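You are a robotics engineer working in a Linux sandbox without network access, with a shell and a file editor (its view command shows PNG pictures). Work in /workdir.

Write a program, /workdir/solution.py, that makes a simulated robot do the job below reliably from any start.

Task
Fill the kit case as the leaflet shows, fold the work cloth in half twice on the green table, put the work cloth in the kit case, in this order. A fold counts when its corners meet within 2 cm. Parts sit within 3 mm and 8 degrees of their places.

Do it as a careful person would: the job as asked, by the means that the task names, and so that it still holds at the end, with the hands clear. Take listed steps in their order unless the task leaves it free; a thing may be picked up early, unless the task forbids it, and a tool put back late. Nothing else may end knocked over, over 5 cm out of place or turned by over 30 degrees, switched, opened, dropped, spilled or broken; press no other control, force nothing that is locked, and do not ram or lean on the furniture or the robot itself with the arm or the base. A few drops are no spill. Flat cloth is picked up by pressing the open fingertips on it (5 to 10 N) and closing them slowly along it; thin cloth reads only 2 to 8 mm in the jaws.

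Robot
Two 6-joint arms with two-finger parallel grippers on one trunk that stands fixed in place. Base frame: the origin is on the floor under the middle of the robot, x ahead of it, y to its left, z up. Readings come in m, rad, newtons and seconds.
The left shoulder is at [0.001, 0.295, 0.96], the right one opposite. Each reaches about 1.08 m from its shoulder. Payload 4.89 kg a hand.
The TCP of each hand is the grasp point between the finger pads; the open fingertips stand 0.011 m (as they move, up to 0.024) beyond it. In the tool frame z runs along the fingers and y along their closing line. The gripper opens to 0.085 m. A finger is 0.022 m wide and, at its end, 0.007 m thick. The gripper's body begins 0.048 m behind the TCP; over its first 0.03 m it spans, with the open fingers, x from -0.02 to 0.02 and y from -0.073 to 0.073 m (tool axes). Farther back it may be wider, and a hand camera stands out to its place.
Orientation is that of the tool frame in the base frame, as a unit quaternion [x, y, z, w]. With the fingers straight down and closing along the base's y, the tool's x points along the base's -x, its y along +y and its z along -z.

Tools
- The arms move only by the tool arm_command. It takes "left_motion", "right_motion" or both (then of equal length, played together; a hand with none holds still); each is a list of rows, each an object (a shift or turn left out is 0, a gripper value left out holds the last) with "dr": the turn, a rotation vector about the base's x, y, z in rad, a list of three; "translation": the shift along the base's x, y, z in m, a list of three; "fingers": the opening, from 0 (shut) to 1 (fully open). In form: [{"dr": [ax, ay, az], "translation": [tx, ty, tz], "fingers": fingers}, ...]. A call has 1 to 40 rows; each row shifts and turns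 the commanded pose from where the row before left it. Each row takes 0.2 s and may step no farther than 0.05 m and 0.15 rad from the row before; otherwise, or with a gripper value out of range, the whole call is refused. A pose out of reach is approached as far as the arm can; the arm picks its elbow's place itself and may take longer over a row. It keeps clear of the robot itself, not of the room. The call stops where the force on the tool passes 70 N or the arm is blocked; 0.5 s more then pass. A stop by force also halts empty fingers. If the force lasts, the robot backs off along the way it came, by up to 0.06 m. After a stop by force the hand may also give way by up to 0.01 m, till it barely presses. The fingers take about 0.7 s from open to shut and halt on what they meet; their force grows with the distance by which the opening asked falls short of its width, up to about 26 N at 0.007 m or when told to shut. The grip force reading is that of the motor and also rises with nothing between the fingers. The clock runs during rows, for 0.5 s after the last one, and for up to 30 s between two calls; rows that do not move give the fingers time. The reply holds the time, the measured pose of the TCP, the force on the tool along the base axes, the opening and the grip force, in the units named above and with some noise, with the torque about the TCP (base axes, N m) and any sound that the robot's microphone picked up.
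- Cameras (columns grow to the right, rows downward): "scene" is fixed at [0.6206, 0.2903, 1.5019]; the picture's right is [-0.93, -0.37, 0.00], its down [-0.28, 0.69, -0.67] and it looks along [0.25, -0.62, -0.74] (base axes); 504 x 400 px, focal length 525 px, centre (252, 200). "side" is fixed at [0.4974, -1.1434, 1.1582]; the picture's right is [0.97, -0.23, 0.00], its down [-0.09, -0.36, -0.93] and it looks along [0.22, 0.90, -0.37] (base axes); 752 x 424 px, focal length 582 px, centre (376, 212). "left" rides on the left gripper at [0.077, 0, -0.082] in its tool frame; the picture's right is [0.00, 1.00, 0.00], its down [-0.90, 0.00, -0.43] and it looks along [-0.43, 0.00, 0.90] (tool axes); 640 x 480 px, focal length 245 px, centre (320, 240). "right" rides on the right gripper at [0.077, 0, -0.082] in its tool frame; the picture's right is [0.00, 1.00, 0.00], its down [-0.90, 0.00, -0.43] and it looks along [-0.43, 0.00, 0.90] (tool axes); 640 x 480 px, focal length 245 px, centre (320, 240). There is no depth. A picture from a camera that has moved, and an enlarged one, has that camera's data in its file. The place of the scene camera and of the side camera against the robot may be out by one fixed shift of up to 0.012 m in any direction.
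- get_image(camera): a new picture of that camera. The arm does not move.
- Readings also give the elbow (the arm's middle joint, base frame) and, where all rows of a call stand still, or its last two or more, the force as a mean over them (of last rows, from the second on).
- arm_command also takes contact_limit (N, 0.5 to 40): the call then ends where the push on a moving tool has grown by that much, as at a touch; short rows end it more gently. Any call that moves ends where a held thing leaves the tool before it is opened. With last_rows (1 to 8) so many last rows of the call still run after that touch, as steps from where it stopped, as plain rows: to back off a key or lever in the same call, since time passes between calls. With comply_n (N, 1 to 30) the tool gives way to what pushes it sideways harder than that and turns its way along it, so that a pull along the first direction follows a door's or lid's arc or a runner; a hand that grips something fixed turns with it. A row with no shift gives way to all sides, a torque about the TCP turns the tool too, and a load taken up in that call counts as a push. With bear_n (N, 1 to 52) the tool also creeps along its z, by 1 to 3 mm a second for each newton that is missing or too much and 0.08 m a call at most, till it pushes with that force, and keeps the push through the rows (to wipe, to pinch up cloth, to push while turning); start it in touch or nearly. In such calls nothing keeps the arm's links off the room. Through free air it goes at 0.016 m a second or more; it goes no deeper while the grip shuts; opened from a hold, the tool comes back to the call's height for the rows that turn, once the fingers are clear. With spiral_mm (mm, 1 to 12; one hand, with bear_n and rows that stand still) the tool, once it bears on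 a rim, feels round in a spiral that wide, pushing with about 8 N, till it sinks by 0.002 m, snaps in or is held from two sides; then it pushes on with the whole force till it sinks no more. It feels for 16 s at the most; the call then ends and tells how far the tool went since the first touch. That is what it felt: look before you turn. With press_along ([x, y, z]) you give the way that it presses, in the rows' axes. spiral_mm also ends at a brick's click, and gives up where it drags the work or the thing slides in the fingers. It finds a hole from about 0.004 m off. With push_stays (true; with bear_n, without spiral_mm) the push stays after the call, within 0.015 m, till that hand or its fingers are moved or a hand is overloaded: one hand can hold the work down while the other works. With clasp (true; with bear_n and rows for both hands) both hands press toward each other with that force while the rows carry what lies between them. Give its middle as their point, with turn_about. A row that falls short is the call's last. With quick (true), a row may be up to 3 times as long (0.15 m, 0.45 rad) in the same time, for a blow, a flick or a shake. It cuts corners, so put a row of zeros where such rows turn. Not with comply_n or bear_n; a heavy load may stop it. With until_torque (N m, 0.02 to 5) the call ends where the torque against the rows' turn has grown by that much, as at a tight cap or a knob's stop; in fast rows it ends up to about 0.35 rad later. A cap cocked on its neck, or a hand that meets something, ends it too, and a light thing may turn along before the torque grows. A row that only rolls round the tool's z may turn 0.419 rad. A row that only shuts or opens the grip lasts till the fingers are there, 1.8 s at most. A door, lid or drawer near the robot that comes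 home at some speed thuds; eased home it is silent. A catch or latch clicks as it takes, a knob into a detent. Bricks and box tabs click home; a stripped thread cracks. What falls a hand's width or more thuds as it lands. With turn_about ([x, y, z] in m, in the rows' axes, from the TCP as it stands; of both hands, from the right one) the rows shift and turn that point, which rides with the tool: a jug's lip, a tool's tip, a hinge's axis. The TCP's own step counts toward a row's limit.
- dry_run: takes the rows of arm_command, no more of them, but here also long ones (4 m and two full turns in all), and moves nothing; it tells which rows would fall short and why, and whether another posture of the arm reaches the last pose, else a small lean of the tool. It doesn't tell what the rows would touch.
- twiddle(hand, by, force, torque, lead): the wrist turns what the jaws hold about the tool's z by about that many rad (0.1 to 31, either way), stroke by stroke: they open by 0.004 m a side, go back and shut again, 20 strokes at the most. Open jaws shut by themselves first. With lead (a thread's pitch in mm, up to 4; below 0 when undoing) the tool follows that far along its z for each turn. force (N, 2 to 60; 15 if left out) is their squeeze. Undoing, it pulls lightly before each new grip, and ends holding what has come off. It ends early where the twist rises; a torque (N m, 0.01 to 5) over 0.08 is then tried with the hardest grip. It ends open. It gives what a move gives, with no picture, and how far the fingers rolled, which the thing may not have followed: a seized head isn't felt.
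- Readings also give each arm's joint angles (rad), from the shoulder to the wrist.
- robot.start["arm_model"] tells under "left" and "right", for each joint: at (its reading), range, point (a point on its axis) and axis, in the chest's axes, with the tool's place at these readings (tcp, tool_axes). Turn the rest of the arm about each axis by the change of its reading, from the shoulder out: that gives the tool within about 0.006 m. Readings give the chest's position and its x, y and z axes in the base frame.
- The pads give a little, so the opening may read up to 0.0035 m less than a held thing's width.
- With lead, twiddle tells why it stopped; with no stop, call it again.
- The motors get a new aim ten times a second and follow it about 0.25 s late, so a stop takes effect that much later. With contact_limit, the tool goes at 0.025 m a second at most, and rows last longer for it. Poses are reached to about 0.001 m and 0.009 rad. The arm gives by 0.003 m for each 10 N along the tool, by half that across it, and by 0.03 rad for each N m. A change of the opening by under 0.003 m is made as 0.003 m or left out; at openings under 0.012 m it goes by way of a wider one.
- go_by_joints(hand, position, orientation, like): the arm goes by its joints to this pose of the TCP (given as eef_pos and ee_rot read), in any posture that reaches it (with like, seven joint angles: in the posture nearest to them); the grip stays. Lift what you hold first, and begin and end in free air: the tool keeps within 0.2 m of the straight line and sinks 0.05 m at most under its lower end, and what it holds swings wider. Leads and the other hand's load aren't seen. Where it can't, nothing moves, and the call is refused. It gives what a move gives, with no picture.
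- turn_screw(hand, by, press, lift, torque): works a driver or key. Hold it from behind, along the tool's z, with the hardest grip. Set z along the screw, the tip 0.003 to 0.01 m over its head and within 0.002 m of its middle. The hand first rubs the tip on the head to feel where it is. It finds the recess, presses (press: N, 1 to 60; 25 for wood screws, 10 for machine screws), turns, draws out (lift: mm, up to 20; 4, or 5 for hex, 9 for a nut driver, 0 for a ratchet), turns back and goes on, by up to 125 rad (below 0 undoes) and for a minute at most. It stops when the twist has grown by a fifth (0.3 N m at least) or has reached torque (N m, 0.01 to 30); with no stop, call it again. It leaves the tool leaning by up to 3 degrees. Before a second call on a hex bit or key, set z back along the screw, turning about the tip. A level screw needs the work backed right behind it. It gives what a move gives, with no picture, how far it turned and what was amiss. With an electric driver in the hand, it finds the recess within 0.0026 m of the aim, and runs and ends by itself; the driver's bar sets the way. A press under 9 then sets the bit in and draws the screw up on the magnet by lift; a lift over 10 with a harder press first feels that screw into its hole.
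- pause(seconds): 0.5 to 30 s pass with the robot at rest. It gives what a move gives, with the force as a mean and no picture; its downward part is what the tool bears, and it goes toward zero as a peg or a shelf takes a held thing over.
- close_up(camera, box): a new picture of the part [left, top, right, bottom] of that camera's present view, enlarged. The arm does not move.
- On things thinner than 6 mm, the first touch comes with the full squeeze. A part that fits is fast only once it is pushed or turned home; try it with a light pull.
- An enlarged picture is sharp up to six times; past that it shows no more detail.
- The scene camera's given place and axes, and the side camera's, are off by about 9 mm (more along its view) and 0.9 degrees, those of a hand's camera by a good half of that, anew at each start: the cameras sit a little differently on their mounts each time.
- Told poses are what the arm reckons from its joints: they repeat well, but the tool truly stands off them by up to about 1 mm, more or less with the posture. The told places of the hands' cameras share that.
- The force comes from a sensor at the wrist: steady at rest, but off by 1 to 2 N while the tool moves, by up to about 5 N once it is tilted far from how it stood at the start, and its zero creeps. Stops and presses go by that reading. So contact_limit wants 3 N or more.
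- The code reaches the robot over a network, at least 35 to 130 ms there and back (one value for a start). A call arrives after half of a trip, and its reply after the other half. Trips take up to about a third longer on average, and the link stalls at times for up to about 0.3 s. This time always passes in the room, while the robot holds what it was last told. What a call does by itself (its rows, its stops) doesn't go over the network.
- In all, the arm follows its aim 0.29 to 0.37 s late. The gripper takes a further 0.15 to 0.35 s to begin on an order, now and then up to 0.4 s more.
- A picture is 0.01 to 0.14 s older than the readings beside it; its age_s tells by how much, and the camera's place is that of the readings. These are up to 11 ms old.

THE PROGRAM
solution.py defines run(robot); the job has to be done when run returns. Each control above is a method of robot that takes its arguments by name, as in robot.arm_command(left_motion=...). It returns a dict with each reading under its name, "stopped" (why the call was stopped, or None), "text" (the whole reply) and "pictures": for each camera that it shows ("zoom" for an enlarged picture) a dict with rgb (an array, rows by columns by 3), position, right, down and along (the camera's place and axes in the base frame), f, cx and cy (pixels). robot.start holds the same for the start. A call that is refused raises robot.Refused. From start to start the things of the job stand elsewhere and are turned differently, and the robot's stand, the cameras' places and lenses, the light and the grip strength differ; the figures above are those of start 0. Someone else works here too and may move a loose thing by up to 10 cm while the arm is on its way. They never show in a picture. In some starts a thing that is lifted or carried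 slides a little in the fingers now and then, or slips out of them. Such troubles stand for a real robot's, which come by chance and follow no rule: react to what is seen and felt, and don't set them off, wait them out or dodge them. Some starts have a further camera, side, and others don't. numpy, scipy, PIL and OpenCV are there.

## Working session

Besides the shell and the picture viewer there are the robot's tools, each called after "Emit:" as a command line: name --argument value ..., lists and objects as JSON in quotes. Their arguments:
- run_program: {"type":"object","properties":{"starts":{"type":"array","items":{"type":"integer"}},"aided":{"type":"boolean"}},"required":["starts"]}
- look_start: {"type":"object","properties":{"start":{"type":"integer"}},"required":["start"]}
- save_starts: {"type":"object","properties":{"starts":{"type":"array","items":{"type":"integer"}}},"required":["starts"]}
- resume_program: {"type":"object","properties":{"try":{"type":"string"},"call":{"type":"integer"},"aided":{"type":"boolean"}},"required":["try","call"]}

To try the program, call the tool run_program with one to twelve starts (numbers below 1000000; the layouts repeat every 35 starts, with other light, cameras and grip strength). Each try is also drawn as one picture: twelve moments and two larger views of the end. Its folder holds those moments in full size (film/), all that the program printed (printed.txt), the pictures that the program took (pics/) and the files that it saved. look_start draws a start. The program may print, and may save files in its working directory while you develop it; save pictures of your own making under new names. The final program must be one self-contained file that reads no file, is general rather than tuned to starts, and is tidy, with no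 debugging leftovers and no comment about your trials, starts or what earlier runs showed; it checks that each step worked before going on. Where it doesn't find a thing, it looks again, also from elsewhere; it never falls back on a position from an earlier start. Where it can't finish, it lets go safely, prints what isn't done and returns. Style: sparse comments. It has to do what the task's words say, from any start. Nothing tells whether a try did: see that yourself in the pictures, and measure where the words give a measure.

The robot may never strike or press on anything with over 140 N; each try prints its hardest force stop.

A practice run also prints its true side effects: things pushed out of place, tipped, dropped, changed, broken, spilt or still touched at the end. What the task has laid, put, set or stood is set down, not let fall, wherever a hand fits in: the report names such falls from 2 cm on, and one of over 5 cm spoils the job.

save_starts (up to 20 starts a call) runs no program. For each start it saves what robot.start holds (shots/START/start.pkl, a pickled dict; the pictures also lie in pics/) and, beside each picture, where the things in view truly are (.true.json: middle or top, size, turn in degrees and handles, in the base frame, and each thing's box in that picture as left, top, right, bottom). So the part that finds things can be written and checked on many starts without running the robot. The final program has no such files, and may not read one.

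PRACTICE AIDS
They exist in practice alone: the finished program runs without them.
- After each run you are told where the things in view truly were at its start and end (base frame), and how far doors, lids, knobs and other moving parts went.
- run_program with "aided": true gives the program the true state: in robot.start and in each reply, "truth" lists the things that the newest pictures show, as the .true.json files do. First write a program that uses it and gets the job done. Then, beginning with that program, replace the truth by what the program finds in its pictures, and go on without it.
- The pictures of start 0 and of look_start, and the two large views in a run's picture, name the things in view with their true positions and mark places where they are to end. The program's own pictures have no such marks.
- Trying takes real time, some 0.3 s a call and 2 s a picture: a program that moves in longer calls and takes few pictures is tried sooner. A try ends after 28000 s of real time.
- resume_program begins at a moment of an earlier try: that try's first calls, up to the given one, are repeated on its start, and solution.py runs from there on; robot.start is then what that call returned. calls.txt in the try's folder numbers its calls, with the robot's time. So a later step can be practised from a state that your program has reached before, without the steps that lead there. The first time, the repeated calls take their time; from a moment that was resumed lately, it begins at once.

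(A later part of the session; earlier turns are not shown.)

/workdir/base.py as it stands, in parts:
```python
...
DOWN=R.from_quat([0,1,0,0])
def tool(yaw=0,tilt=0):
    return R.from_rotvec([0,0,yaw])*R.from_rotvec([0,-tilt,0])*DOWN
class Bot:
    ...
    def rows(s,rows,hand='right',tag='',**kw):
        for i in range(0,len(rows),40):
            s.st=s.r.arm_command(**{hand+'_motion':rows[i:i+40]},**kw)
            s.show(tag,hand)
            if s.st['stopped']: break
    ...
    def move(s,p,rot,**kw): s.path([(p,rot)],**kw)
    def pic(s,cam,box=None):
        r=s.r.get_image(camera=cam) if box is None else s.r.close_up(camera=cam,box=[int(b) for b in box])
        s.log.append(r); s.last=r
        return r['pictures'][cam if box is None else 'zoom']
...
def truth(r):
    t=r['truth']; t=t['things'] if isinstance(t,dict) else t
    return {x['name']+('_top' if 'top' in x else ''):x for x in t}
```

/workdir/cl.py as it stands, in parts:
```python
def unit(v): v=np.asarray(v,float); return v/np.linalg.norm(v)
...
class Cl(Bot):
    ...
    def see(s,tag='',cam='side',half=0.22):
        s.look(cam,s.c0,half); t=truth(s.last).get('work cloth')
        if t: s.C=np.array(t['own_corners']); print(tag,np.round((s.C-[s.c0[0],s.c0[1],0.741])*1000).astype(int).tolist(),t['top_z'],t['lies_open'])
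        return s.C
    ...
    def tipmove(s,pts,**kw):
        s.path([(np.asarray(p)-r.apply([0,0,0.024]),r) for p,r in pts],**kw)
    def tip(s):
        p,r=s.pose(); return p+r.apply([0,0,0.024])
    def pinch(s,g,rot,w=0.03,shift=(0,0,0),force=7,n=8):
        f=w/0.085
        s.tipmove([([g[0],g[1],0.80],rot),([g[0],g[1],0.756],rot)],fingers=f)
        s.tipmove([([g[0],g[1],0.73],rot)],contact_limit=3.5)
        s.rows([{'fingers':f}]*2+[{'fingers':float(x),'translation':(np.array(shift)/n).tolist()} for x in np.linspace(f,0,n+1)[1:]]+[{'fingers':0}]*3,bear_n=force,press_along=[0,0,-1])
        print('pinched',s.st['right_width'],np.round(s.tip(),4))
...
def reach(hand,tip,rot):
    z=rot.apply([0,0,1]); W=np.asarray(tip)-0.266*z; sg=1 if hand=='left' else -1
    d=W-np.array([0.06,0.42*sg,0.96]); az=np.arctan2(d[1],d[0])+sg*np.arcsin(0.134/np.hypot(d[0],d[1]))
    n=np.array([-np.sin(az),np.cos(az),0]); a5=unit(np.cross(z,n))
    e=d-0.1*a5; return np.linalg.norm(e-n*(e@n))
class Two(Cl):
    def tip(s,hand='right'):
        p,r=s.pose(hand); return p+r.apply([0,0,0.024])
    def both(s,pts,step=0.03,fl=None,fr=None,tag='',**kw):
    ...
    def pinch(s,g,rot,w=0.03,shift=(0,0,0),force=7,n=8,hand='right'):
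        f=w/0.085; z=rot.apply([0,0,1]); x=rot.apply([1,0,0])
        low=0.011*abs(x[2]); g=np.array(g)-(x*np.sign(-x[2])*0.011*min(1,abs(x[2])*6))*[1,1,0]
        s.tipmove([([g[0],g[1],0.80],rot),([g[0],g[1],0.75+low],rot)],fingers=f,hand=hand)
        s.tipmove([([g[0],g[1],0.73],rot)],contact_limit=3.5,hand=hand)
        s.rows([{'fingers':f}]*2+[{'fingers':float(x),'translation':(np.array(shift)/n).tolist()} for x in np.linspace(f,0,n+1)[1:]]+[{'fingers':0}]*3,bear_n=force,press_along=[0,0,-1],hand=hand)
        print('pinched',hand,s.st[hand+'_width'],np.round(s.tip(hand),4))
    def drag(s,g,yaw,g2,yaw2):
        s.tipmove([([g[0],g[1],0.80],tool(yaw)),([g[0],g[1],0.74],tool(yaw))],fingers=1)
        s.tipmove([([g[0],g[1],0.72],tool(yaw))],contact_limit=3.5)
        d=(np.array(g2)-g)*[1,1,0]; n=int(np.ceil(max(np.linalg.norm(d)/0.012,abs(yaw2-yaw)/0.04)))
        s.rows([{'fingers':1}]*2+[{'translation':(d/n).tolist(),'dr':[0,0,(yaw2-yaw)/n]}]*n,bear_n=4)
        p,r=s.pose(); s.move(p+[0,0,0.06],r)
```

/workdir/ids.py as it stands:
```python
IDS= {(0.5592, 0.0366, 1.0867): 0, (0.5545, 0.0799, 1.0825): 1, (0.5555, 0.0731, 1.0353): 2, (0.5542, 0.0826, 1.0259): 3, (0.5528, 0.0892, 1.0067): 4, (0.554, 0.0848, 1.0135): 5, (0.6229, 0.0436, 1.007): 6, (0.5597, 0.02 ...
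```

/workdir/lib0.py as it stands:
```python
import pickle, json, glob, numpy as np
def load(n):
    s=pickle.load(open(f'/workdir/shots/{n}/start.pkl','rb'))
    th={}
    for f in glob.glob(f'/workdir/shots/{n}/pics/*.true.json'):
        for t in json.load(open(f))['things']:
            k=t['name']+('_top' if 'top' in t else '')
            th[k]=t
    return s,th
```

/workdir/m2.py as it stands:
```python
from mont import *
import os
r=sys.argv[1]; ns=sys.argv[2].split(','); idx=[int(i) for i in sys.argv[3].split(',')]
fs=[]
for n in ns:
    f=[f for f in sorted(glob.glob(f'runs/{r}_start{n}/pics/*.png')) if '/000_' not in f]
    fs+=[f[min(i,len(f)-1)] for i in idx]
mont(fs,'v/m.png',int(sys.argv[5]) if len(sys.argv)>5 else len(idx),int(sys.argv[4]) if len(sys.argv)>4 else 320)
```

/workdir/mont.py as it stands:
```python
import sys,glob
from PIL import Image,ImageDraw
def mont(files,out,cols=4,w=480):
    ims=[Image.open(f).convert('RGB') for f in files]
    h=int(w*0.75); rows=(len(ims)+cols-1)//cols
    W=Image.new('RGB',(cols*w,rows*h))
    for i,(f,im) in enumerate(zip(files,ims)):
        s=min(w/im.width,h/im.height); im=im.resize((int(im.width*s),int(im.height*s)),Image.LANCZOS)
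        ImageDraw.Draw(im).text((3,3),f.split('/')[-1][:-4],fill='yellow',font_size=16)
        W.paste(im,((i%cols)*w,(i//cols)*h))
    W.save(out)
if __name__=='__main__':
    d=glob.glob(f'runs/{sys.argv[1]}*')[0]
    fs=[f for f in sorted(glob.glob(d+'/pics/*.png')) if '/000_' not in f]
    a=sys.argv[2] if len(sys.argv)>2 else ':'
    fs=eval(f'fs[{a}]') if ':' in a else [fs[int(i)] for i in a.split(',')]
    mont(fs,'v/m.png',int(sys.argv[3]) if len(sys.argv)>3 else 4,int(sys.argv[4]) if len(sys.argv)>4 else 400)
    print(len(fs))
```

View /workdir/v/m.png

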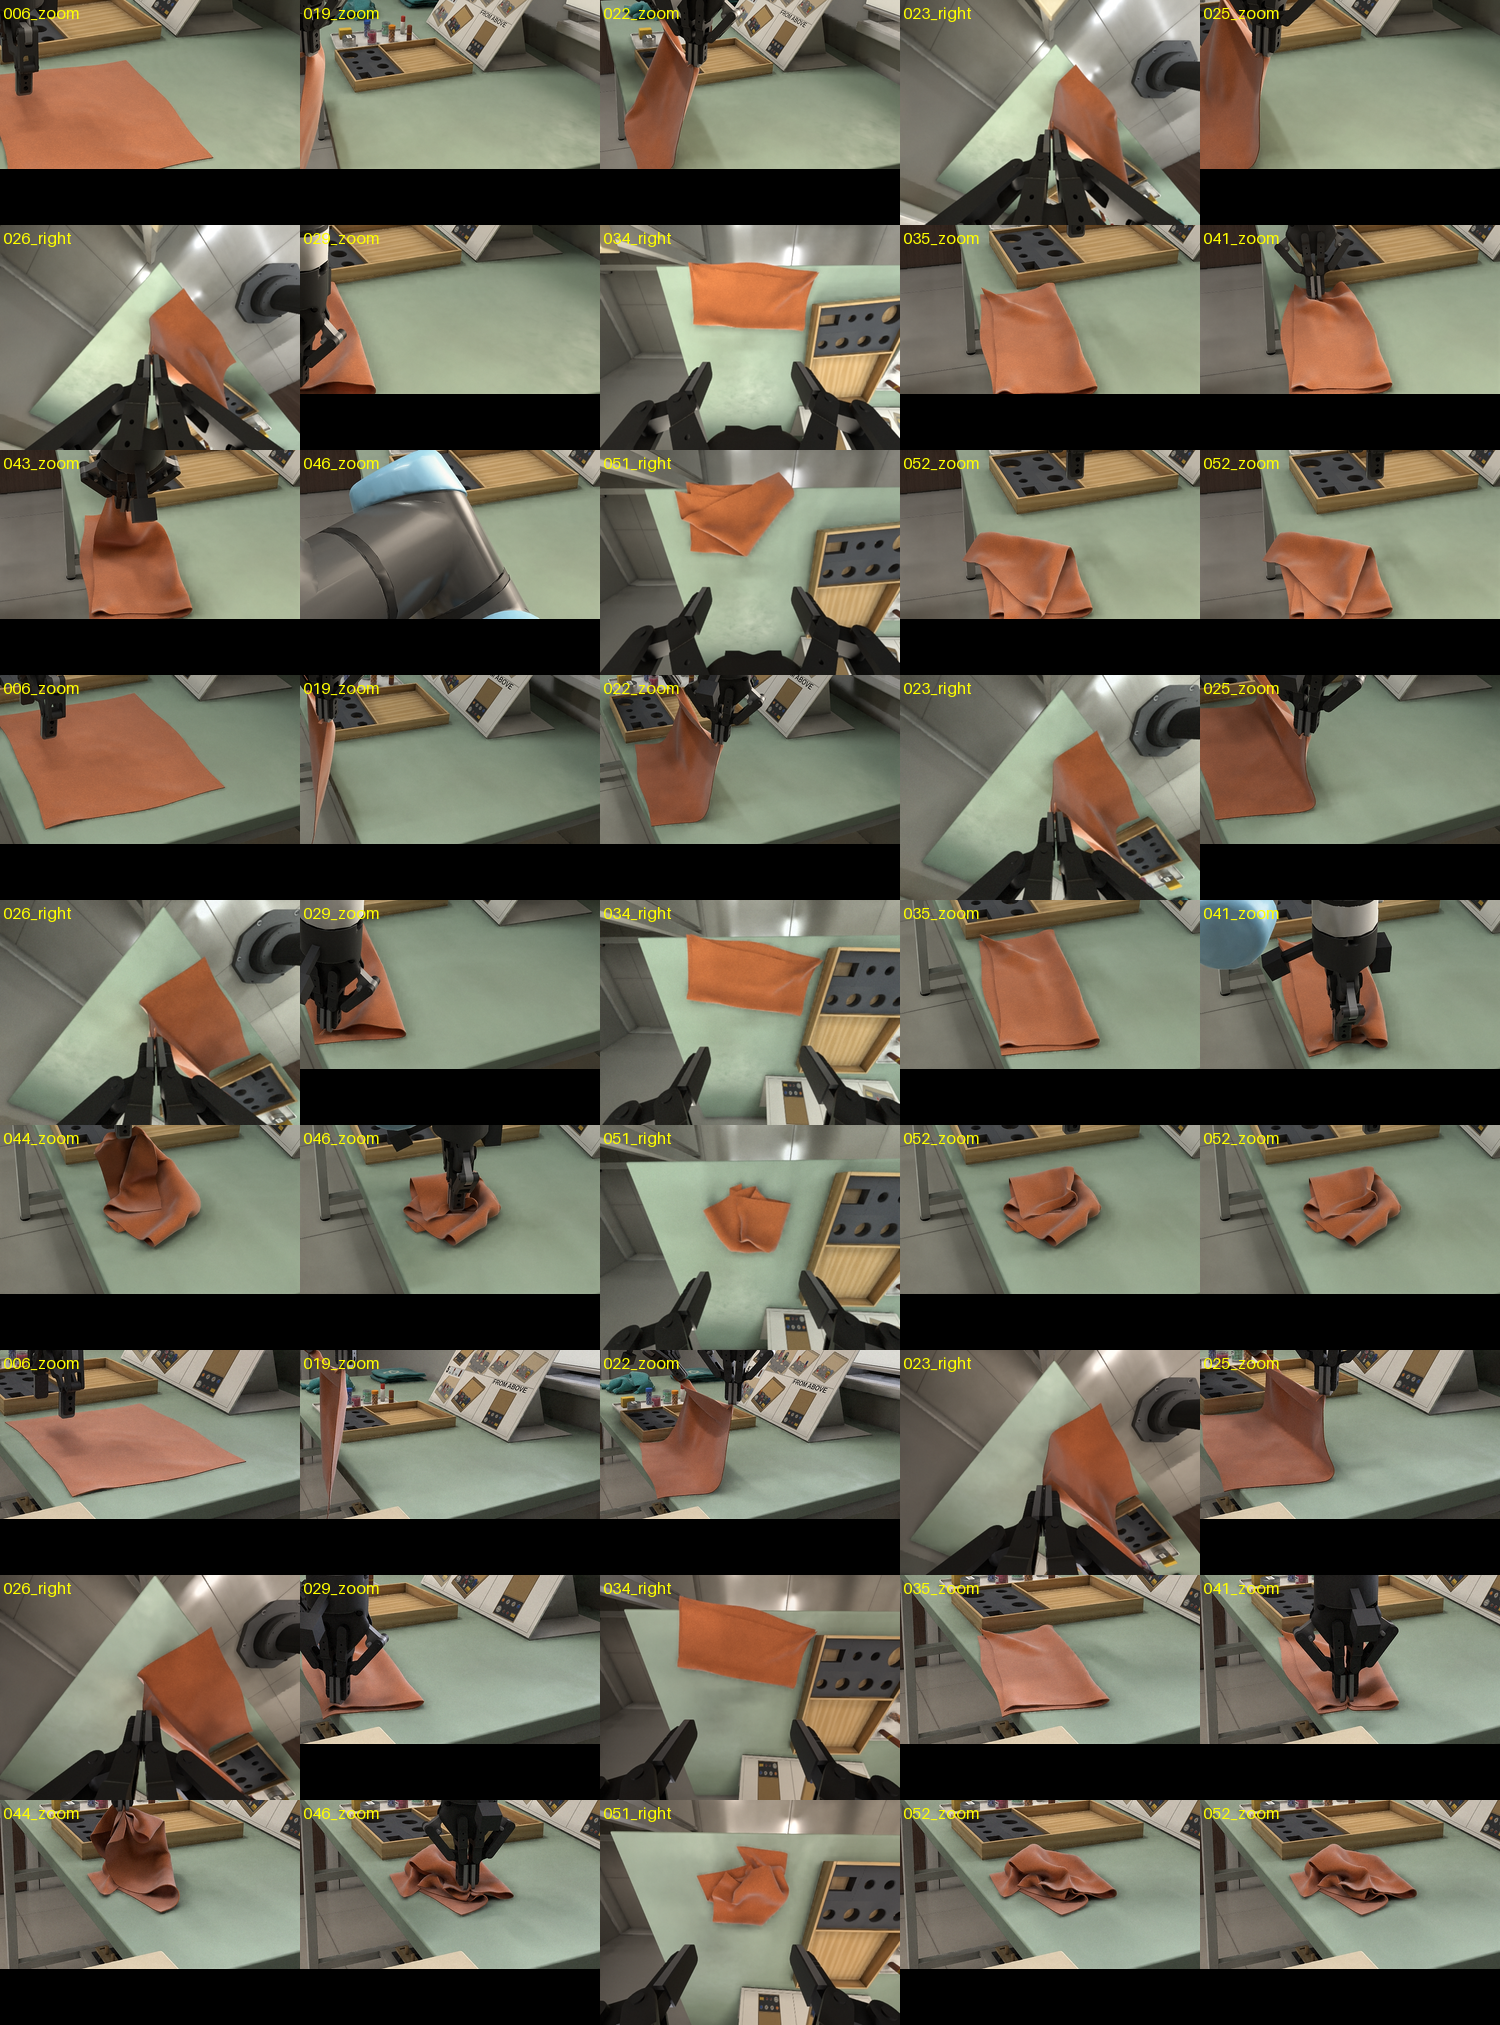

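```bash
cd /workdir && cat > e8.py <<'E'
class Res(Two):
    def __init__(s,robot):
        Bot.__init__(s,robot); s.cams={}; s.c0=np.array([0.68,-0.41,0.741]); s.n=-1; s.see('start')
def face(th,yaw=0): return R.from_rotvec([0,0,yaw])*R.from_rotvec([0,-np.radians(th),0])*tool(np.pi/2)
def run(robot):
    b=Res(robot); Z=0.741
    C=b.C.copy(); A=(C[0]+C[3])/2; B=(C[1]+C[2])/2; v=unit((B-A)*[1,1,0]); u=np.array([-v[1],v[0],0]); yaw=np.arctan2(u[1],u[0])
    g=(A+B)/2+u*0.058
    b.pinch(g,tool(yaw),0.05); b.see('pinch')
    p=b.tip()
    b.tipmove([(p+[0,0,0.06],tool(yaw))],step=0.015); b.see('up1')
    b.tipmove([(p+[0,0,0.15],tool(yaw))],step=0.015); b.see('up2')
    y=-0.45
    b.tipmove([([0.88,y,Z+0.15],face(20))],step=0.03); b.c0=np.array([0.82,y,0.79]); b.see('hang')
    def go(pts,**kw): b.tipmove([([x,y,Z+z],face(t)) for x,z,t in pts],**kw)
    go([(0.86,0.115,20),(0.80,0.085,30)],step=0.015); b.see('touch')
    go([(0.75,0.04,50),(0.72,0.018,55)],step=0.012,tag='down'); b.see('down')
    b.rows([{'fingers':x} for x in(0.1,0.15,0.15,0.15)])
    go([(0.68,0.035,55),(0.67,0.15,10)],step=0.015); b.see('rel')
    b.move([0.8,y,0.9],DOWN,fingers=1); b.pic('right',[170,100,470,325]); b.see('fold2')
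E
cat base.py ids.py cl.py e8.py > solution.py
```

```text
(no output)
```

Emit:
resume_program --try "008_start4" --call 27 --aided true

```text
start 4: the program ran to its end; ended at 85 s after 22 calls; force stops 0; side effects: none; picture: runs/012_start4/film.png
truly, at the start (base frame, m): kit case middle [0.748, -0.143, 0.755], turned -92.0 degrees; amber bead tube middle [0.801, 0.017, 0.772], turned -90.0 degrees; rose kit spool middle [0.737, 0.017, 0.766], turned -90.0 degrees; mint kit spool middle [0.801, 0.083, 0.766], turned -90.0 degrees; blue bead tube middle [0.737, 0.083, 0.772], turned -90.0 degrees; clasp tin middle [0.665, 0.018, 0.759], turned -90.0 degrees; needle case middle [0.859, 0.017, 0.77], turned -90.0 degrees; glue stick middle [0.859, 0.083, 0.775], turned -90.0 degrees; wax block middle [0.665, 0.085, 0.76], turned 0.0 degrees; work cloth middle [0.775, -0.455, 0.741], its own corners [[0.651, -0.31, 0.741], [0.631, -0.569, 0.741], [0.892, -0.593, 0.741], [0.913, -0.334, 0.741]], 100% lying open; green table top [0.9, 0.005, 0.74], turned -90.0 degrees; kit case top [0.812, -0.145, 0.746], turned -92.0 degrees; goods tray middle [0.755, 0.05, 0.746], turned -90.0 degrees; calculator middle [0.45, -0.73, 0.81], turned 174.0 degrees; teal t-shirt middle [0.757, 0.367, 0.762], its own corners (two of the hem, then the upper outer ends) [[0.706, 0.36, 0.745], [0.725, 0.369, 0.742], [0.795, 0.31, 0.741], [0.673, 0.445, 0.741]], the middle of its top edge [0.805, 0.411, 0.742], 23% lying open
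truly, at the end (base frame, m): kit case middle [0.748, -0.143, 0.755], turned -92.0 degrees; amber bead tube middle [0.801, 0.017, 0.772], turned -90.0 degrees; rose kit spool middle [0.737, 0.017, 0.766], turned -90.0 degrees; mint kit spool middle [0.801, 0.083, 0.766], turned -90.0 degrees; blue bead tube middle [0.737, 0.083, 0.772], turned -90.0 degrees; clasp tin middle [0.665, 0.018, 0.759], turned -90.0 degrees; needle case middle [0.859, 0.017, 0.77], turned -90.0 degrees; glue stick middle [0.859, 0.083, 0.775], turned -90.0 degrees; wax block middle [0.665, 0.085, 0.76], turned 0.0 degrees; work cloth middle [0.645, -0.437, 0.747], its own corners [[0.645, -0.525, 0.741], [0.657, -0.514, 0.754], [0.719, -0.497, 0.743], [0.718, -0.501, 0.741]], 32% lying open; green table top [0.9, 0.005, 0.74], turned -90.0 degrees; kit case top [0.812, -0.145, 0.746], turned -92.0 degrees; kit leaflet middle [1.064, -0.139, 0.873], turned -94.0 degrees; teal t-shirt middle [0.757, 0.367, 0.762], its own corners (two of the hem, then the upper outer ends) [[0.706, 0.36, 0.745], [0.725, 0.369, 0.742], [0.795, 0.31, 0.741], [0.673, 0.445, 0.741]], the middle of its top edge [0.805, 0.411, 0.742], 23% lying open; goods tray middle [0.755, 0.05, 0.746], turned -90.0 degrees
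start [[-75, 160, 14], [-118, -86, 7], [-119, -95, 0], [-76, 161, 0]] 0.755 0.53
pinched right 0.0088 [ 0.6407 -0.3851  0.7422]
pinch [[-78, 142, 14], [-114, -65, 8], [-115, -76, 0], [-78, 145, 0]] 0.769 0.46
up1 [[-95, 124, 8], [-111, -37, 6], [-112, -48, 0], [-92, 127, 0]] 0.822 0.37
up2 [[-83, 75, 44], [-95, 29, 51], [-89, 29, 30], [-81, 53, 24]] 0.91 0.1
hang [[22, -45, 39], [67, -55, 51], [55, -44, 29], [37, -42, 22]] 0.907 0.11
touch [[12, -65, 0], [31, -53, 2], [49, -51, 1], [46, -56, 0]] 0.838 0.19
down t 75.4 [0.6993, -0.4497, 0.7721] [-0.626, 0.627, -0.328, 0.327] F [-2.4, 3.0, 2.5] w 0.0032 11.7 
down [[-6, -70, 0], [-3, -58, 16], [18, -49, 2], [19, -54, 0]] 0.769 0.27
rel [[-175, -75, 0], [-163, -64, 13], [-101, -47, 2], [-102, -51, 0]] 0.766 0.32
fold2 [[-175, -75, 0], [-163, -64, 13], [-101, -47, 2], [-102, -51, 0]] 0.766 0.32
```

```bash
cd /workdir && python3 mont.py 012 -11: 4 400
```

```text
11
```

View /workdir/v/m.png

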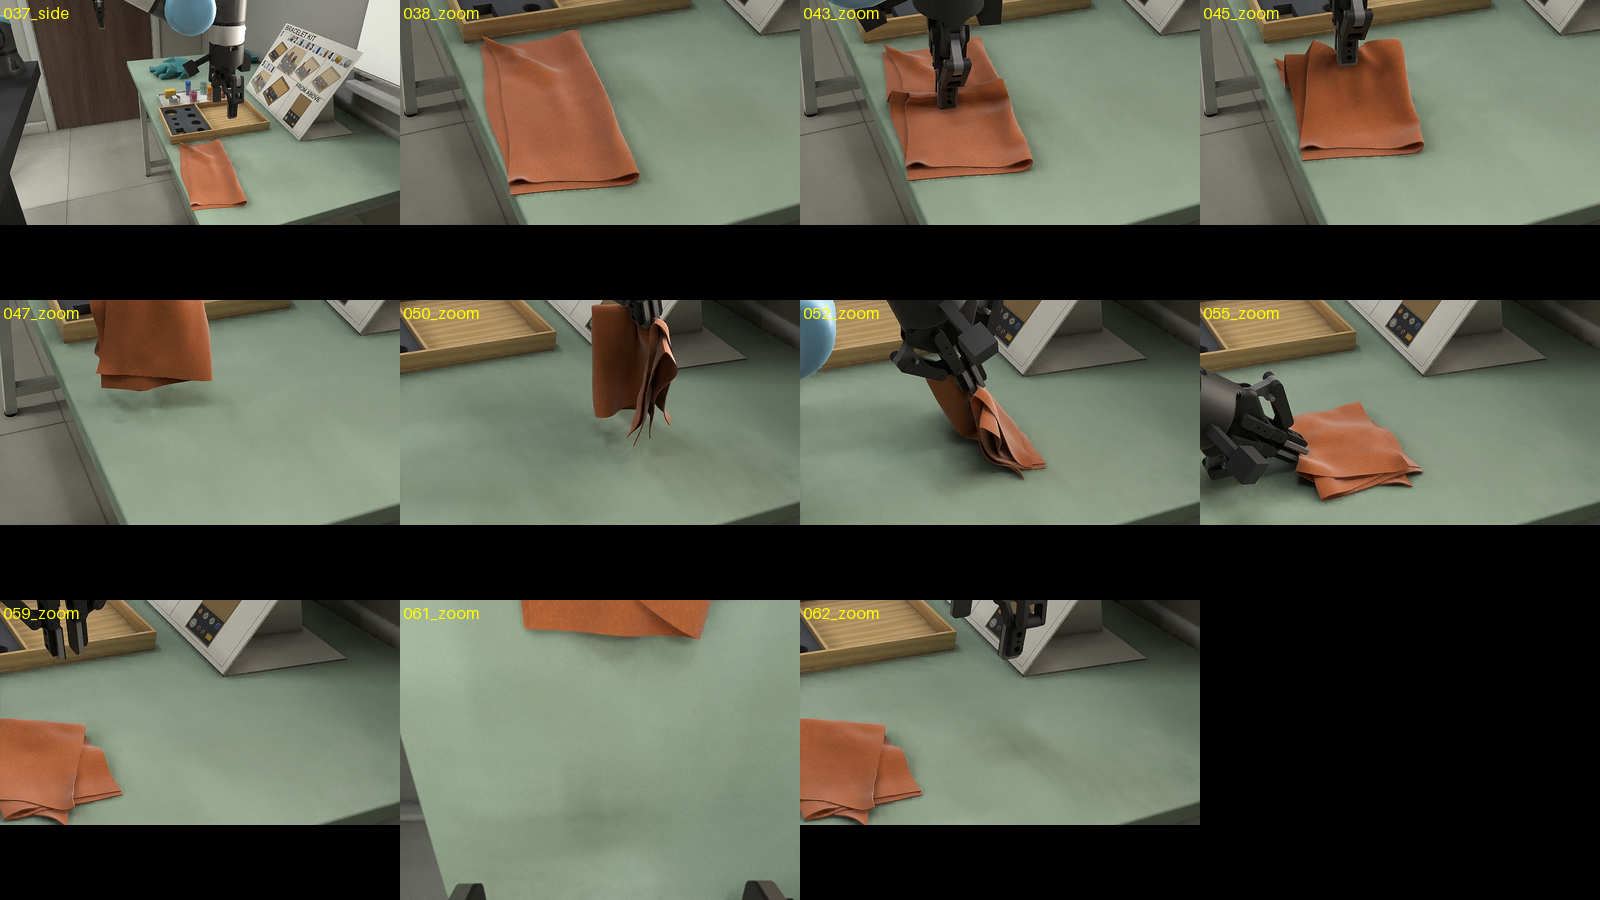

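```bash
cd /workdir && python3 -c "
from lib0 import *
for n in range(35):
    s,t=load(n)
    k=t['kit case']; a=np.radians(k['yaw']+90); c,s_=np.cos(a),np.sin(a)
    nr=np.array(k['centre'][:2])+[-0.16*c+0.1*s_,-0.16*s_-0.1*c]
    tb=t['green table_top']['top']; e=tb[0]-0.33
    p=np.array([e+0.12,nr[1]-0.04])
    print(n,'edge',round(e,2),'rightedge',round(tb[1]-0.6,3),'caseNR',nr.round(3),'yaw',k['yaw']+90,'room y',round(nr[1]-(tb[1]-0.6),3),'cloth',t['work cloth']['centre'][:2],'dist',np.hypot(*(p-[0.06,0.42])).round(3), 'leaf',t.get('kit leaflet',{}).get('centre'), s['arm_model']['left'].keys() if n==0 else '')
"
```

```text
0 edge 0.57 rightedge -0.745 caseNR [ 0.639 -0.417] yaw 5.0 room y 0.328 cloth [0.831, -0.6] dist 1.079 leaf None dict_keys(['at', 'range', 'point', 'axis', 'slides', 'tcp', 'tool_axes'])
1 edge 0.57 rightedge -0.695 caseNR [ 0.61  -0.351] yaw -6.0 room y 0.344 cloth [0.752, -0.542] dist 1.027 leaf None 
2 edge 0.57 rightedge -0.595 caseNR [ 0.636 -0.27 ] yaw 5.0 room y 0.325 cloth [0.732, -0.448] dist 0.964 leaf None 
3 edge 0.57 rightedge -0.595 caseNR [ 0.621 -0.237] yaw -5.0 room y 0.358 cloth [0.748, -0.417] dist 0.939 leaf None 
4 edge 0.57 rightedge -0.595 caseNR [ 0.585 -0.237] yaw -2.0 room y 0.358 cloth [0.775, -0.455] dist 0.94 leaf None 
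5 edge 0.57 rightedge -0.645 caseNR [ 0.582 -0.291] yaw -5.0 room y 0.354 cloth [0.825, -0.493] dist 0.98 leaf None 
6 edge 0.57 rightedge -0.645 caseNR [ 0.619 -0.289] yaw -8.0 room y 0.356 cloth [0.766, -0.481] dist 0.979 leaf None 
7 edge 0.57 rightedge -0.695 caseNR [ 0.605 -0.341] yaw 0.0 room y 0.354 cloth [0.761, -0.551] dist 1.019 leaf None 
8 edge 0.57 rightedge -0.595 caseNR [ 0.623 -0.24 ] yaw 0.0 room y 0.355 cloth [0.837, -0.445] dist 0.942 leaf None 
9 edge 0.57 rightedge -0.645 caseNR [ 0.631 -0.304] yaw 2.0 room y 0.341 cloth [0.803, -0.477] dist 0.99 leaf None 
10 edge 0.57 rightedge -0.595 caseNR [ 0.615 -0.237] yaw -3.0 room y 0.358 cloth [0.735, -0.424] dist 0.94 leaf None 
11 edge 0.57 rightedge -0.595 caseNR [ 0.62  -0.261] yaw 1.0 room y 0.334 cloth [0.795, -0.442] dist 0.957 leaf None 
12 edge 0.57 rightedge -0.595 caseNR [ 0.587 -0.249] yaw -3.0 room y 0.346 cloth [0.707, -0.404] dist 0.949 leaf None 
13 edge 0.57 rightedge -0.595 caseNR [ 0.585 -0.236] yaw -1.0 room y 0.359 cloth [0.831, -0.413] dist 0.939 leaf None 
14 edge 0.62 rightedge -0.645 caseNR [ 0.674 -0.299] yaw -5.0 room y 0.346 cloth [0.789, -0.461] dist 1.019 leaf None 
15 edge 0.57 rightedge -0.595 caseNR [ 0.607 -0.237] yaw -5.0 room y 0.358 cloth [0.766, -0.431] dist 0.939 leaf None 
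16 edge 0.62 rightedge -0.645 caseNR [ 0.659 -0.29 ] yaw -3.0 room y 0.355 cloth [0.762, -0.482] dist 1.013 leaf None 
17 edge 0.57 rightedge -0.645 caseNR [ 0.623 -0.312] yaw 1.0 room y 0.333 cloth [0.833, -0.5] dist 0.996 leaf None 
18 edge 0.62 rightedge -0.645 caseNR [ 0.676 -0.297] yaw 2.0 room y 0.348 cloth [0.865, -0.46] dist 1.017 leaf None 
19 edge 0.57 rightedge -0.745 caseNR [ 0.588 -0.39 ] yaw -3.0 room y 0.355 cloth [0.829, -0.583] dist 1.058 leaf None 
20 edge 0.57 rightedge -0.695 caseNR [ 0.587 -0.359] yaw -1.0 room y 0.336 cloth [0.766, -0.553] dist 1.033 leaf None 
21 edge 0.57 rightedge -0.595 caseNR [ 0.627 -0.237] yaw -1.0 room y 0.358 cloth [0.798, -0.438] dist 0.94 leaf None 
22 edge 0.57 rightedge -0.595 caseNR [ 0.61  -0.267] yaw 3.0 room y 0.328 cloth [0.714, -0.411] dist 0.962 leaf None 
23 edge 0.57 rightedge -0.595 caseNR [ 0.615 -0.255] yaw 2.0 room y 0.34 cloth [0.8, -0.415] dist 0.953 leaf None 
24 edge 0.57 rightedge -0.645 caseNR [ 0.582 -0.284] yaw -2.0 room y 0.361 cloth [0.76, -0.513] dist 0.975 leaf None 
25 edge 0.57 rightedge -0.595 caseNR [ 0.588 -0.233] yaw -5.0 room y 0.362 cloth [0.803, -0.431] dist 0.936 leaf None 
26 edge 0.57 rightedge -0.595 caseNR [ 0.616 -0.263] yaw 3.0 room y 0.332 cloth [0.778, -0.444] dist 0.959 leaf None 
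27 edge 0.57 rightedge -0.645 caseNR [ 0.617 -0.298] yaw 2.0 room y 0.347 cloth [0.792, -0.481] dist 0.985 leaf None 
28 edge 0.57 rightedge -0.645 caseNR [ 0.629 -0.305] yaw 0.0 room y 0.34 cloth [0.784, -0.49] dist 0.991 leaf None 
29 edge 0.57 rightedge -0.745 caseNR [ 0.595 -0.392] yaw -3.0 room y 0.353 cloth [0.806, -0.573] dist 1.06 leaf None 
30 edge 0.57 rightedge -0.695 caseNR [ 0.614 -0.355] yaw -2.0 room y 0.34 cloth [0.813, -0.521] dist 1.03 leaf None 
31 edge 0.57 rightedge -0.695 caseNR [ 0.628 -0.338] yaw 0.0 room y 0.357 cloth [0.792, -0.529] dist 1.017 leaf None 
32 edge 0.57 rightedge -0.595 caseNR [ 0.62  -0.242] yaw -3.0 room y 0.353 cloth [0.793, -0.432] dist 0.944 leaf None 
33 edge 0.62 rightedge -0.645 caseNR [ 0.636 -0.283] yaw -9.0 room y 0.362 cloth [0.777, -0.484] dist 1.007 leaf None 
34 edge 0.62 rightedge -0.695 caseNR [ 0.641 -0.352] yaw -4.0 room y 0.343 cloth [0.78, -0.554] dist 1.059 leaf None 
```

```bash
cd /workdir && cat > e9.py <<'E'
def ori(t,th,yaw=0): return R.from_rotvec([0,0,yaw])*R.from_rotvec([0,-np.radians(th),0])*tool(np.pi/2,-np.radians(t))
def face(th,yaw=0): return ori(0,th,yaw)
Z=0.741
def fold1(b,robot,T,over,t,ins,gap,xs):
    edge=T['green table_top']['top'][0]-0.33
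    k=T['kit case']; a=np.radians(k['yaw']+90); ky=min((R.from_rotvec([0,0,a]).apply([x,-0.1,0])+k['centre'])[1] for x in(-0.16,0.04))
    C=b.C.copy(); N1=np.array([edge-over,ky-gap,Z])
    v=unit(C[1]-C[0]); u=np.array([-v[1],v[0],0]); yaw=np.arctan2(u[1],u[0])
    b.drag(C[0]+v*0.12+u*0.105,yaw,N1+[0.105,-0.12,0],0)
    b.c0=N1+[0.13,-0.13,0]
    C=b.see('dragged',half=0.27)
    v=unit(C[2]-C[3]); u=np.array([-v[1],v[0],0])
    gl=C[3]-u*0.13+v*ins; gr=C[2]-u*0.13-v*0.04
    print('reach',reach('left',gl,ori(t,0)))
    b.both([(([0.45,0.0,1.0],ori(t/2,0,-np.pi/2)),(gr+[0,0,0.15],face(0,-0.7))),((gl+[-0.05,0.05,0.2],ori(t,0,-0.5)),(gr+[0,0,0.12],face(0))),((gl+[0,0.01,0.1],ori(t,0)),(gr+[0,0,0.12],face(0)))],tag='over',fl=0.5,fr=0.5)
    print(b.st['left_joint angles'],b.st['right_joint angles'])
    b.pinch(gl,ori(t,0),0.04,hand='left'); b.see('pl',half=0.27); b.pinch(gr,face(0),0.04); b.see('pr',half=0.27)
    L0,R0=b.tip('left'),b.tip(); oz=L0[2]-R0[2]
    def go(pts,**kw):
        b.both([((np.array([x,L0[1],z+Z+oz]),ori(t,th)),(np.array([x,R0[1]+0.002,z+Z]),face(th))) for x,z,th in pts],**kw)
    x0=R0[0]; xs=edge+xs
    go([(x0,0.06,10),(xs-0.01,0.14,35),(xs,0.13,40)],step=0.02,tag='hang'); b.see('hang',half=0.27)
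    go([(xs-0.01,0.105,40),(xs-0.06,0.08,45)],step=0.012,tag='touch'); b.see('touch',half=0.27)
    go([(xs-0.11,0.045,50),(xs-0.14,0.022,50)],step=0.012,tag='down'); b.see('down',half=0.27)
    n=R.from_rotvec([0,-np.radians(50),0]).apply([1,0,0])
    f=[{'fingers':0.1*(i+1),'translation':(n*0.003).tolist()} for i in range(4)]+[{'fingers':0.4}]*2
    b.st=robot.arm_command(left_motion=f,right_motion=f); b.see('open',half=0.27)
    go([(xs-0.17,0.05,50),(xs-0.17,0.15,30)],step=0.015); b.see('rel',half=0.27)
    b.both([(([0.5,-0.1,1.0],ori(t/2,0,-0.5)),([xs-0.05,R0[1],0.9],face(0,-0.7))),(([0.45,0.2,1.0],DOWN),([xs-0.03,R0[1]+0.09,0.9],DOWN))],fr=1,fl=1); b.pic('right',[140,80,500,350])
def run(robot):
    b=Two(robot); n=b.n; T=truth(robot.start)
    fold1(b,robot,T,*{4:(0.0,25,0.04,0.02,0.19),0:(0.08,45,0.03,0.02,0.14)}[n])
E
cat base.py ids.py cl.py e9.py > solution.py
```

```text
(no output)
```

Emit:
run_program --starts '[4,0]' --aided true

```text
start 4: the program ran to its end; ended at 51 s after 26 calls; force stops 0; side effects: none; picture: runs/013_start4/film.png
truly, at the start (base frame, m): kit case middle [0.748, -0.143, 0.755], turned -92.0 degrees; amber bead tube middle [0.801, 0.017, 0.772], turned -90.0 degrees; rose kit spool middle [0.737, 0.017, 0.766], turned -90.0 degrees; mint kit spool middle [0.801, 0.083, 0.766], turned -90.0 degrees; blue bead tube middle [0.737, 0.083, 0.772], turned -90.0 degrees; clasp tin middle [0.665, 0.018, 0.759], turned -90.0 degrees; needle case middle [0.859, 0.017, 0.77], turned -90.0 degrees; glue stick middle [0.859, 0.083, 0.775], turned -90.0 degrees; wax block middle [0.665, 0.085, 0.76], turned 0.0 degrees; work cloth middle [0.775, -0.455, 0.741], its own corners [[0.651, -0.31, 0.741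], [0.631, -0.569, 0.741], [0.892, -0.593, 0.741], [0.913, -0.334, 0.741]], 100% lying open; green table top [0.9, 0.005, 0.74], turned -90.0 degrees; kit case top [0.812, -0.145, 0.746], turned -92.0 degrees; goods tray middle [0.755, 0.05, 0.746], turned -90.0 degrees; calculator middle [0.45, -0.73, 0.81], turned 174.0 degrees; teal t-shirt middle [0.757, 0.367, 0.762], its own corners (two of the hem, then the upper outer ends) [[0.706, 0.36, 0.745], [0.725, 0.369, 0.742], [0.795, 0.31, 0.741], [0.673, 0.445, 0.741]], the middle of its top edge [0.805, 0.411, 0.742], 23% lying open
truly, at the end (base frame, m): kit case middle [0.748, -0.143, 0.755], turned -92.0 degrees; amber bead tube middle [0.801, 0.017, 0.772], turned -90.0 degrees; rose kit spool middle [0.737, 0.017, 0.766], turned -90.0 degrees; mint kit spool middle [0.801, 0.083, 0.766], turned -90.0 degrees; blue bead tube middle [0.737, 0.083, 0.772], turned -90.0 degrees; clasp tin middle [0.665, 0.018, 0.759], turned -90.0 degrees; needle case middle [0.859, 0.017, 0.77], turned -90.0 degrees; glue stick middle [0.859, 0.083, 0.775], turned -90.0 degrees; wax block middle [0.665, 0.085, 0.76], turned 0.0 degrees; work cloth middle [0.674, -0.394, 0.745], its own corners [[0.723, -0.252, 0.741], [0.733, -0.512, 0.742], [0.73, -0.531, 0.741], [0.742, -0.281, 0.741]], 54% lying open; green table top [0.9, 0.005, 0.74], turned -90.0 degrees; kit case top [0.812, -0.145, 0.746], turned -92.0 degrees; kit leaflet middle [1.064, -0.139, 0.873], turned -94.0 degrees; teal t-shirt middle [0.757, 0.367, 0.762], its own corners (two of the hem, then the upper outer ends) [[0.706, 0.36, 0.745], [0.725, 0.369, 0.742], [0.795, 0.31, 0.741], [0.673, 0.445, 0.741]], the middle of its top edge [0.805, 0.411, 0.742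], 23% lying open; goods tray middle [0.755, 0.05, 0.746], turned -90.0 degrees
dragged [[-130, 130, 0], [-130, -131, 0], [132, -135, 0], [133, 125, 0]] 0.744 1.0
reach 0.7836839070186082
over [ 0.702 -0.298  0.841] [ 0.702 -0.489  0.861] 0.0423 0.0423
[0.604, 1.164, 0.0, 0.592, 2.014, 1.215, 2.218] [-0.312, 0.49, 0.0, 1.637, 2.126, 1.576, -1.883]
pinched left 0.0036 [ 0.7033 -0.3191  0.7459]
pl [[-105, 144, 0], [-130, -116, 0], [132, -124, 0], [113, 136, 0]] 0.755 0.95
pinched right 0.002 [ 0.703  -0.4889  0.7415]
pr [[-105, 137, 0], [-109, -124, 0], [113, -136, 0], [121, 124, 0]] 0.756 0.89
hang [ 0.76  -0.319  0.875] [ 0.759 -0.487  0.867] 0.0015 0.002
hang [[72, 144, 26], [64, -115, 8], [81, -134, 17], [74, 110, 5]] 0.879 0.17
touch [ 0.7   -0.319  0.826] [ 0.7   -0.487  0.821] 0.0015 0.002
touch [[47, 144, 0], [67, -115, 0], [69, -133, 0], [95, 90, 1]] 0.829 0.33
down [ 0.619 -0.32   0.767] [ 0.62  -0.487  0.763] 0.0015 0.002
down [[23, 142, 0], [32, -119, 0], [28, -137, 0], [42, 111, 2]] 0.776 0.51
open [[23, 142, 0], [33, -119, 1], [29, -137, 0], [42, 114, 0]] 0.768 0.53
rel [[23, 142, 0], [33, -118, 1], [30, -137, 0], [42, 113, 0]] 0.768 0.54

start 0: the program ran to its end; ended at 52 s after 26 calls; force stops 0; side effects: none; picture: runs/013_start0/film.png
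truly, at the start (base frame, m): kit case middle [0.79, -0.303, 0.755], turned -85.0 degrees; amber bead tube middle [0.814, -0.135, 0.772], turned -90.0 degrees; rose kit spool middle [0.75, -0.135, 0.766], turned -90.0 degrees; mint kit spool middle [0.815, -0.069, 0.766], turned -90.0 degrees; blue bead tube middle [0.751, -0.069, 0.772], turned -90.0 degrees; clasp tin middle [0.678, -0.133, 0.759], turned -90.0 degrees; needle case middle [0.872, -0.135, 0.77], turned -90.0 degrees; glue stick middle [0.873, -0.069, 0.775], turned -90.0 degrees; wax block middle [0.679, -0.066, 0.76], turned 0.0 degrees; work cloth middle [0.831, -0.6, 0.741], its own corners [[0.685, -0.477, 0.741], [0.706, -0.736, 0.741], [0.968, -0.719, 0.741], [0.947, -0.46, 0.741]], 100% lying open; green table top [0.9, -0.145, 0.74], turned -90.0 degrees; kit case top [0.854, -0.297, 0.746], turned -85.0 degrees; teal t-shirt middle [0.757, 0.217, 0.762], its own corners (two of the hem, then the upper outer ends) [[0.706, 0.21, 0.745], [0.725, 0.219, 0.742], [0.795, 0.16, 0.741], [0.673, 0.295, 0.741]], the middle of its top edge [0.805, 0.261, 0.742], 23% lying open; goods tray middle [0.769, -0.102, 0.746], turned -90.0 degrees
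truly, at the end (base frame, m): kit case middle [0.79, -0.303, 0.755], turned -85.0 degrees; amber bead tube middle [0.814, -0.135, 0.772], turned -90.0 degrees; rose kit spool middle [0.75, -0.135, 0.766], turned -90.0 degrees; mint kit spool middle [0.815, -0.069, 0.766], turned -90.0 degrees; blue bead tube middle [0.751, -0.069, 0.772], turned -90.0 degrees; clasp tin middle [0.678, -0.133, 0.759], turned -90.0 degrees; needle case middle [0.872, -0.135, 0.77], turned -90.0 degrees; glue stick middle [0.873, -0.069, 0.775], turned -90.0 degrees; wax block middle [0.679, -0.066, 0.76], turned 0.0 degrees; work cloth middle [0.619, -0.554, 0.748], its own corners [[0.639, -0.414, 0.741], [0.691, -0.647, 0.742], [0.666, -0.69, 0.741], [0.689, -0.439, 0.741]], 49% lying open; green table top [0.9, -0.145, 0.74], turned -90.0 degrees; kit case top [0.854, -0.297, 0.746], turned -85.0 degrees; teal t-shirt middle [0.757, 0.217, 0.762], its own corners (two of the hem, then the upper outer ends) [[0.706, 0.21, 0.745], [0.725, 0.219, 0.742], [0.795, 0.16, 0.741], [0.673, 0.295, 0.741]], the middle of its top edge [0.805, 0.261, 0.742], 23% lying open; calculator middle [0.45, -0.88, 0.81], turned 174.0 degrees
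dragged [[-59, 132, -71], [-65, -128, -73], [131, -133, 0], [132, 127, 0]] 0.745 0.81
reach 0.810608609650432
over [ 0.622 -0.459  0.84 ] [ 0.621 -0.659  0.861] 0.0432 0.0428
[0.737, 1.349, 0.0, 0.424, 2.361, 1.021, 2.48] [-0.623, 0.417, 0.0, 1.754, 2.169, 1.573, -2.194]
pinched left 0.0015 [ 0.6228 -0.4776  0.7491]
pl [[-61, 165, -37], [-55, -90, -90], [114, -125, 0], [112, 135, 0]] 0.762 0.73
pinched right 0.002 [ 0.6212 -0.6597  0.7412]
pr [[-53, 158, -39], [-56, -101, -69], [97, -132, 0], [115, 127, 0]] 0.762 0.7
hang [ 0.704 -0.476  0.884] [ 0.71  -0.657  0.869] 0.0015 0.002
hang [[36, 154, 55], [88, -93, 0], [120, -118, 31], [75, 135, 24]] 0.894 0.16
touch [ 0.65  -0.477  0.83 ] [ 0.65  -0.659  0.82 ] 0.0015 0.002
touch [[6, 147, 0], [89, -82, 0], [93, -122, 0], [88, 138, 0]] 0.839 0.31
down [ 0.57  -0.478  0.771] [ 0.57  -0.657  0.763] 0.0015 0.002
down [[17, 153, 0], [70, -80, 0], [45, -124, 0], [65, 129, 0]] 0.779 0.47
open [[19, 153, 0], [71, -79, 1], [47, -123, 0], [69, 128, 0]] 0.772 0.48
rel [[19, 153, 0], [71, -80, 1], [46, -123, 0], [69, 128, 0]] 0.772 0.49
```

```bash
cd /workdir && python3 m2.py 013 4,0 0,1,2,3,4,5,7,9 400 4
```

```text
(no output)
```

View /workdir/v/m.png

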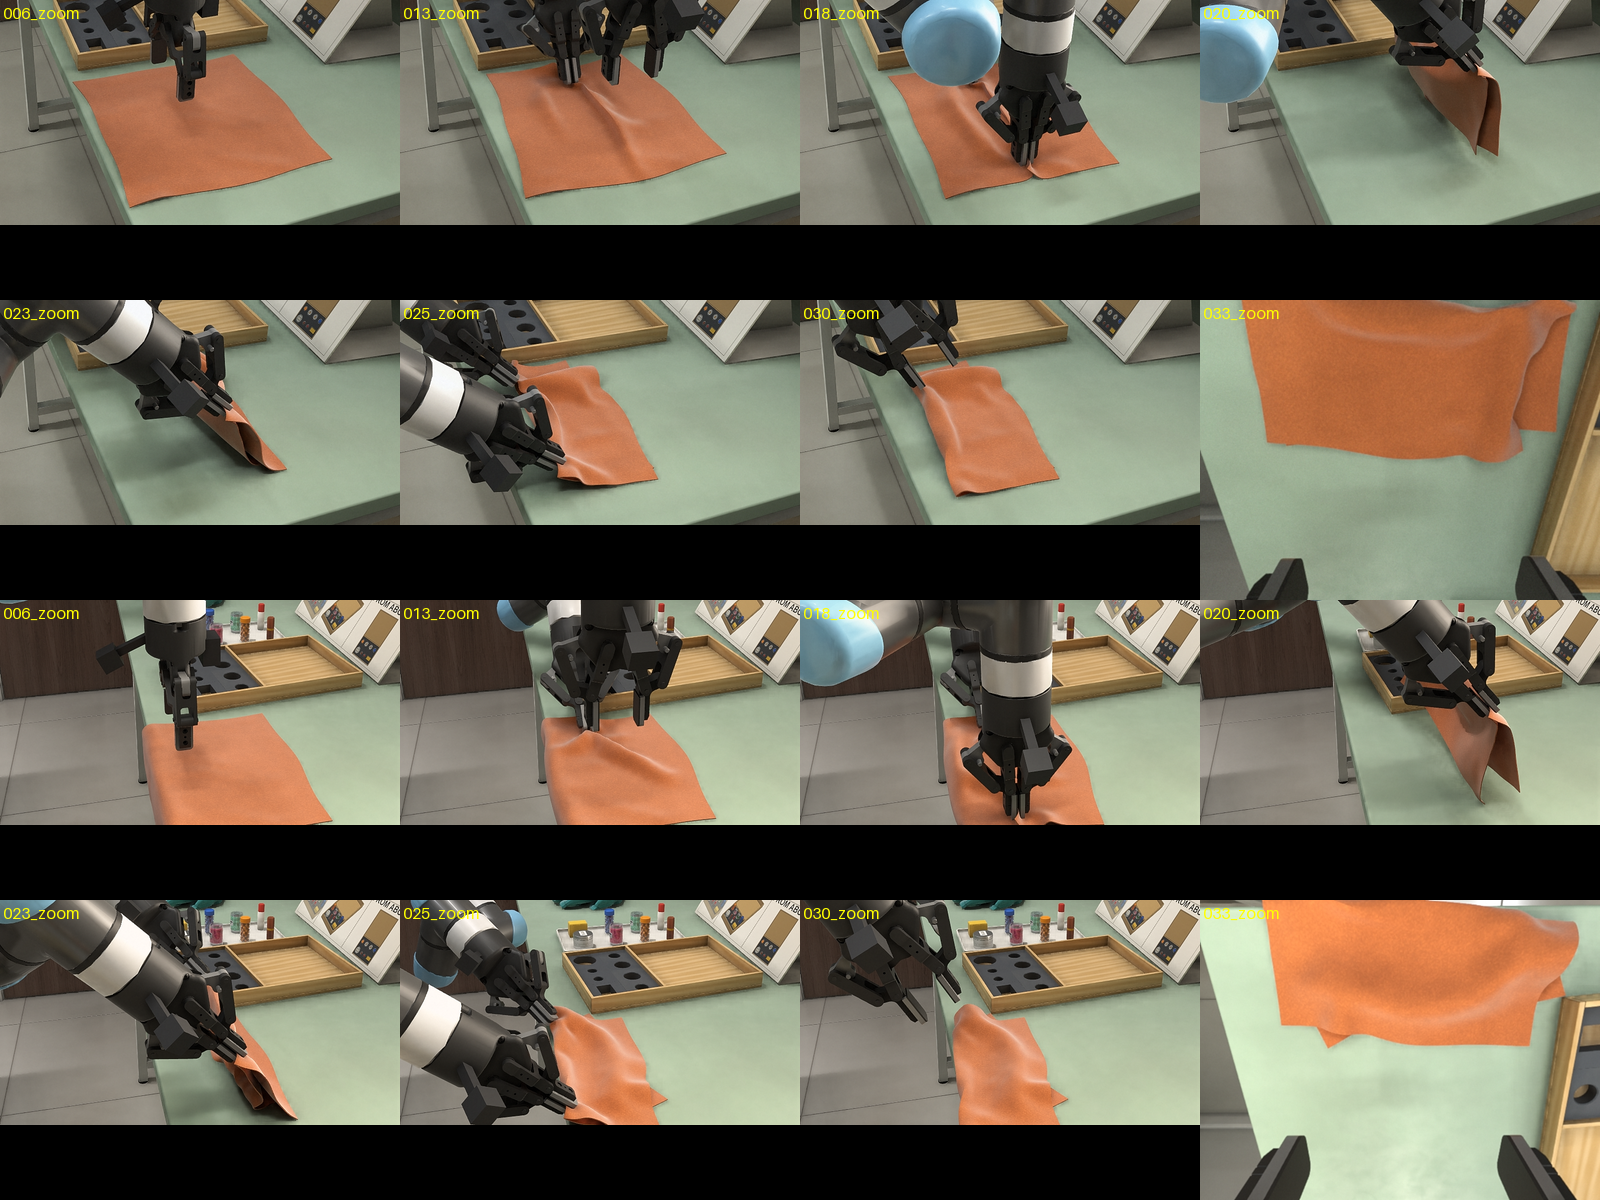

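```bash
cd /workdir && python3 - <<'E'
s=open('e9.py').read()
s=s.replace("""    b.pinch(gl,ori(t,0),0.04,hand='left'); b.see('pl',half=0.27); b.pinch(gr,face(0),0.04); b.see('pr',half=0.27)
""","""    f=w/0.085; low=0.011*np.sin(np.radians(t)); gl=gl-[0,0.011*np.cos(np.radians(t)),0]
    b.both([((gl+[0,0,0.05],ori(t,0)),(gr+[0,0,0.05],face(0))),((gl+[0,0,0.01+low],ori(t,0)),(gr+[0,0,0.01],face(0)))],fl=f,fr=f)
    b.tipmove([(gl-[0,0,0.01],ori(t,0))],contact_limit=3.5,hand='left'); b.tipmove([(gr-[0,0,0.01],face(0))],contact_limit=3.5)
    rows=[{'fingers':f}]*3+[{'fingers':float(x)} for x in np.linspace(f,0,9)[1:]]+[{'fingers':0}]*4
    b.st=robot.arm_command(left_motion=rows,right_motion=rows,bear_n=7,press_along=[0,0,-1]); print(b.st['left_width'],b.st['right_width'],b.st['left_contact_force'],b.st['right_contact_force'])
    b.see('pr',half=0.27)
""").replace("gap,xs):","gap,xs,w):").replace("{4:(0.0,25,0.04,0.02,0.19),0:(0.08,45,0.03,0.02,0.14)}","{4:(0.0,25,0.03,0.02,0.19,0.03),0:(0.08,45,0.03,0.02,0.14,0.03),3:(0,25,0.02,0.02,0.19,0.024),7:(0.04,35,0.025,0.02,0.17,0.03)}").replace("v*0.04\n","v*ins\n")
s=s.replace("b.see('open',half=0.27)","").replace("    print(b.st['left_joint angles'],b.st['right_joint angles'])\n","").replace("[xs-0.03,R0[1]+0.09,0.9]","[xs-0.08,R0[1]+0.09,0.9]")
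open('e10.py','w').write(s)
E
cat base.py ids.py cl.py e10.py > solution.py
```

```text
(no output)
```

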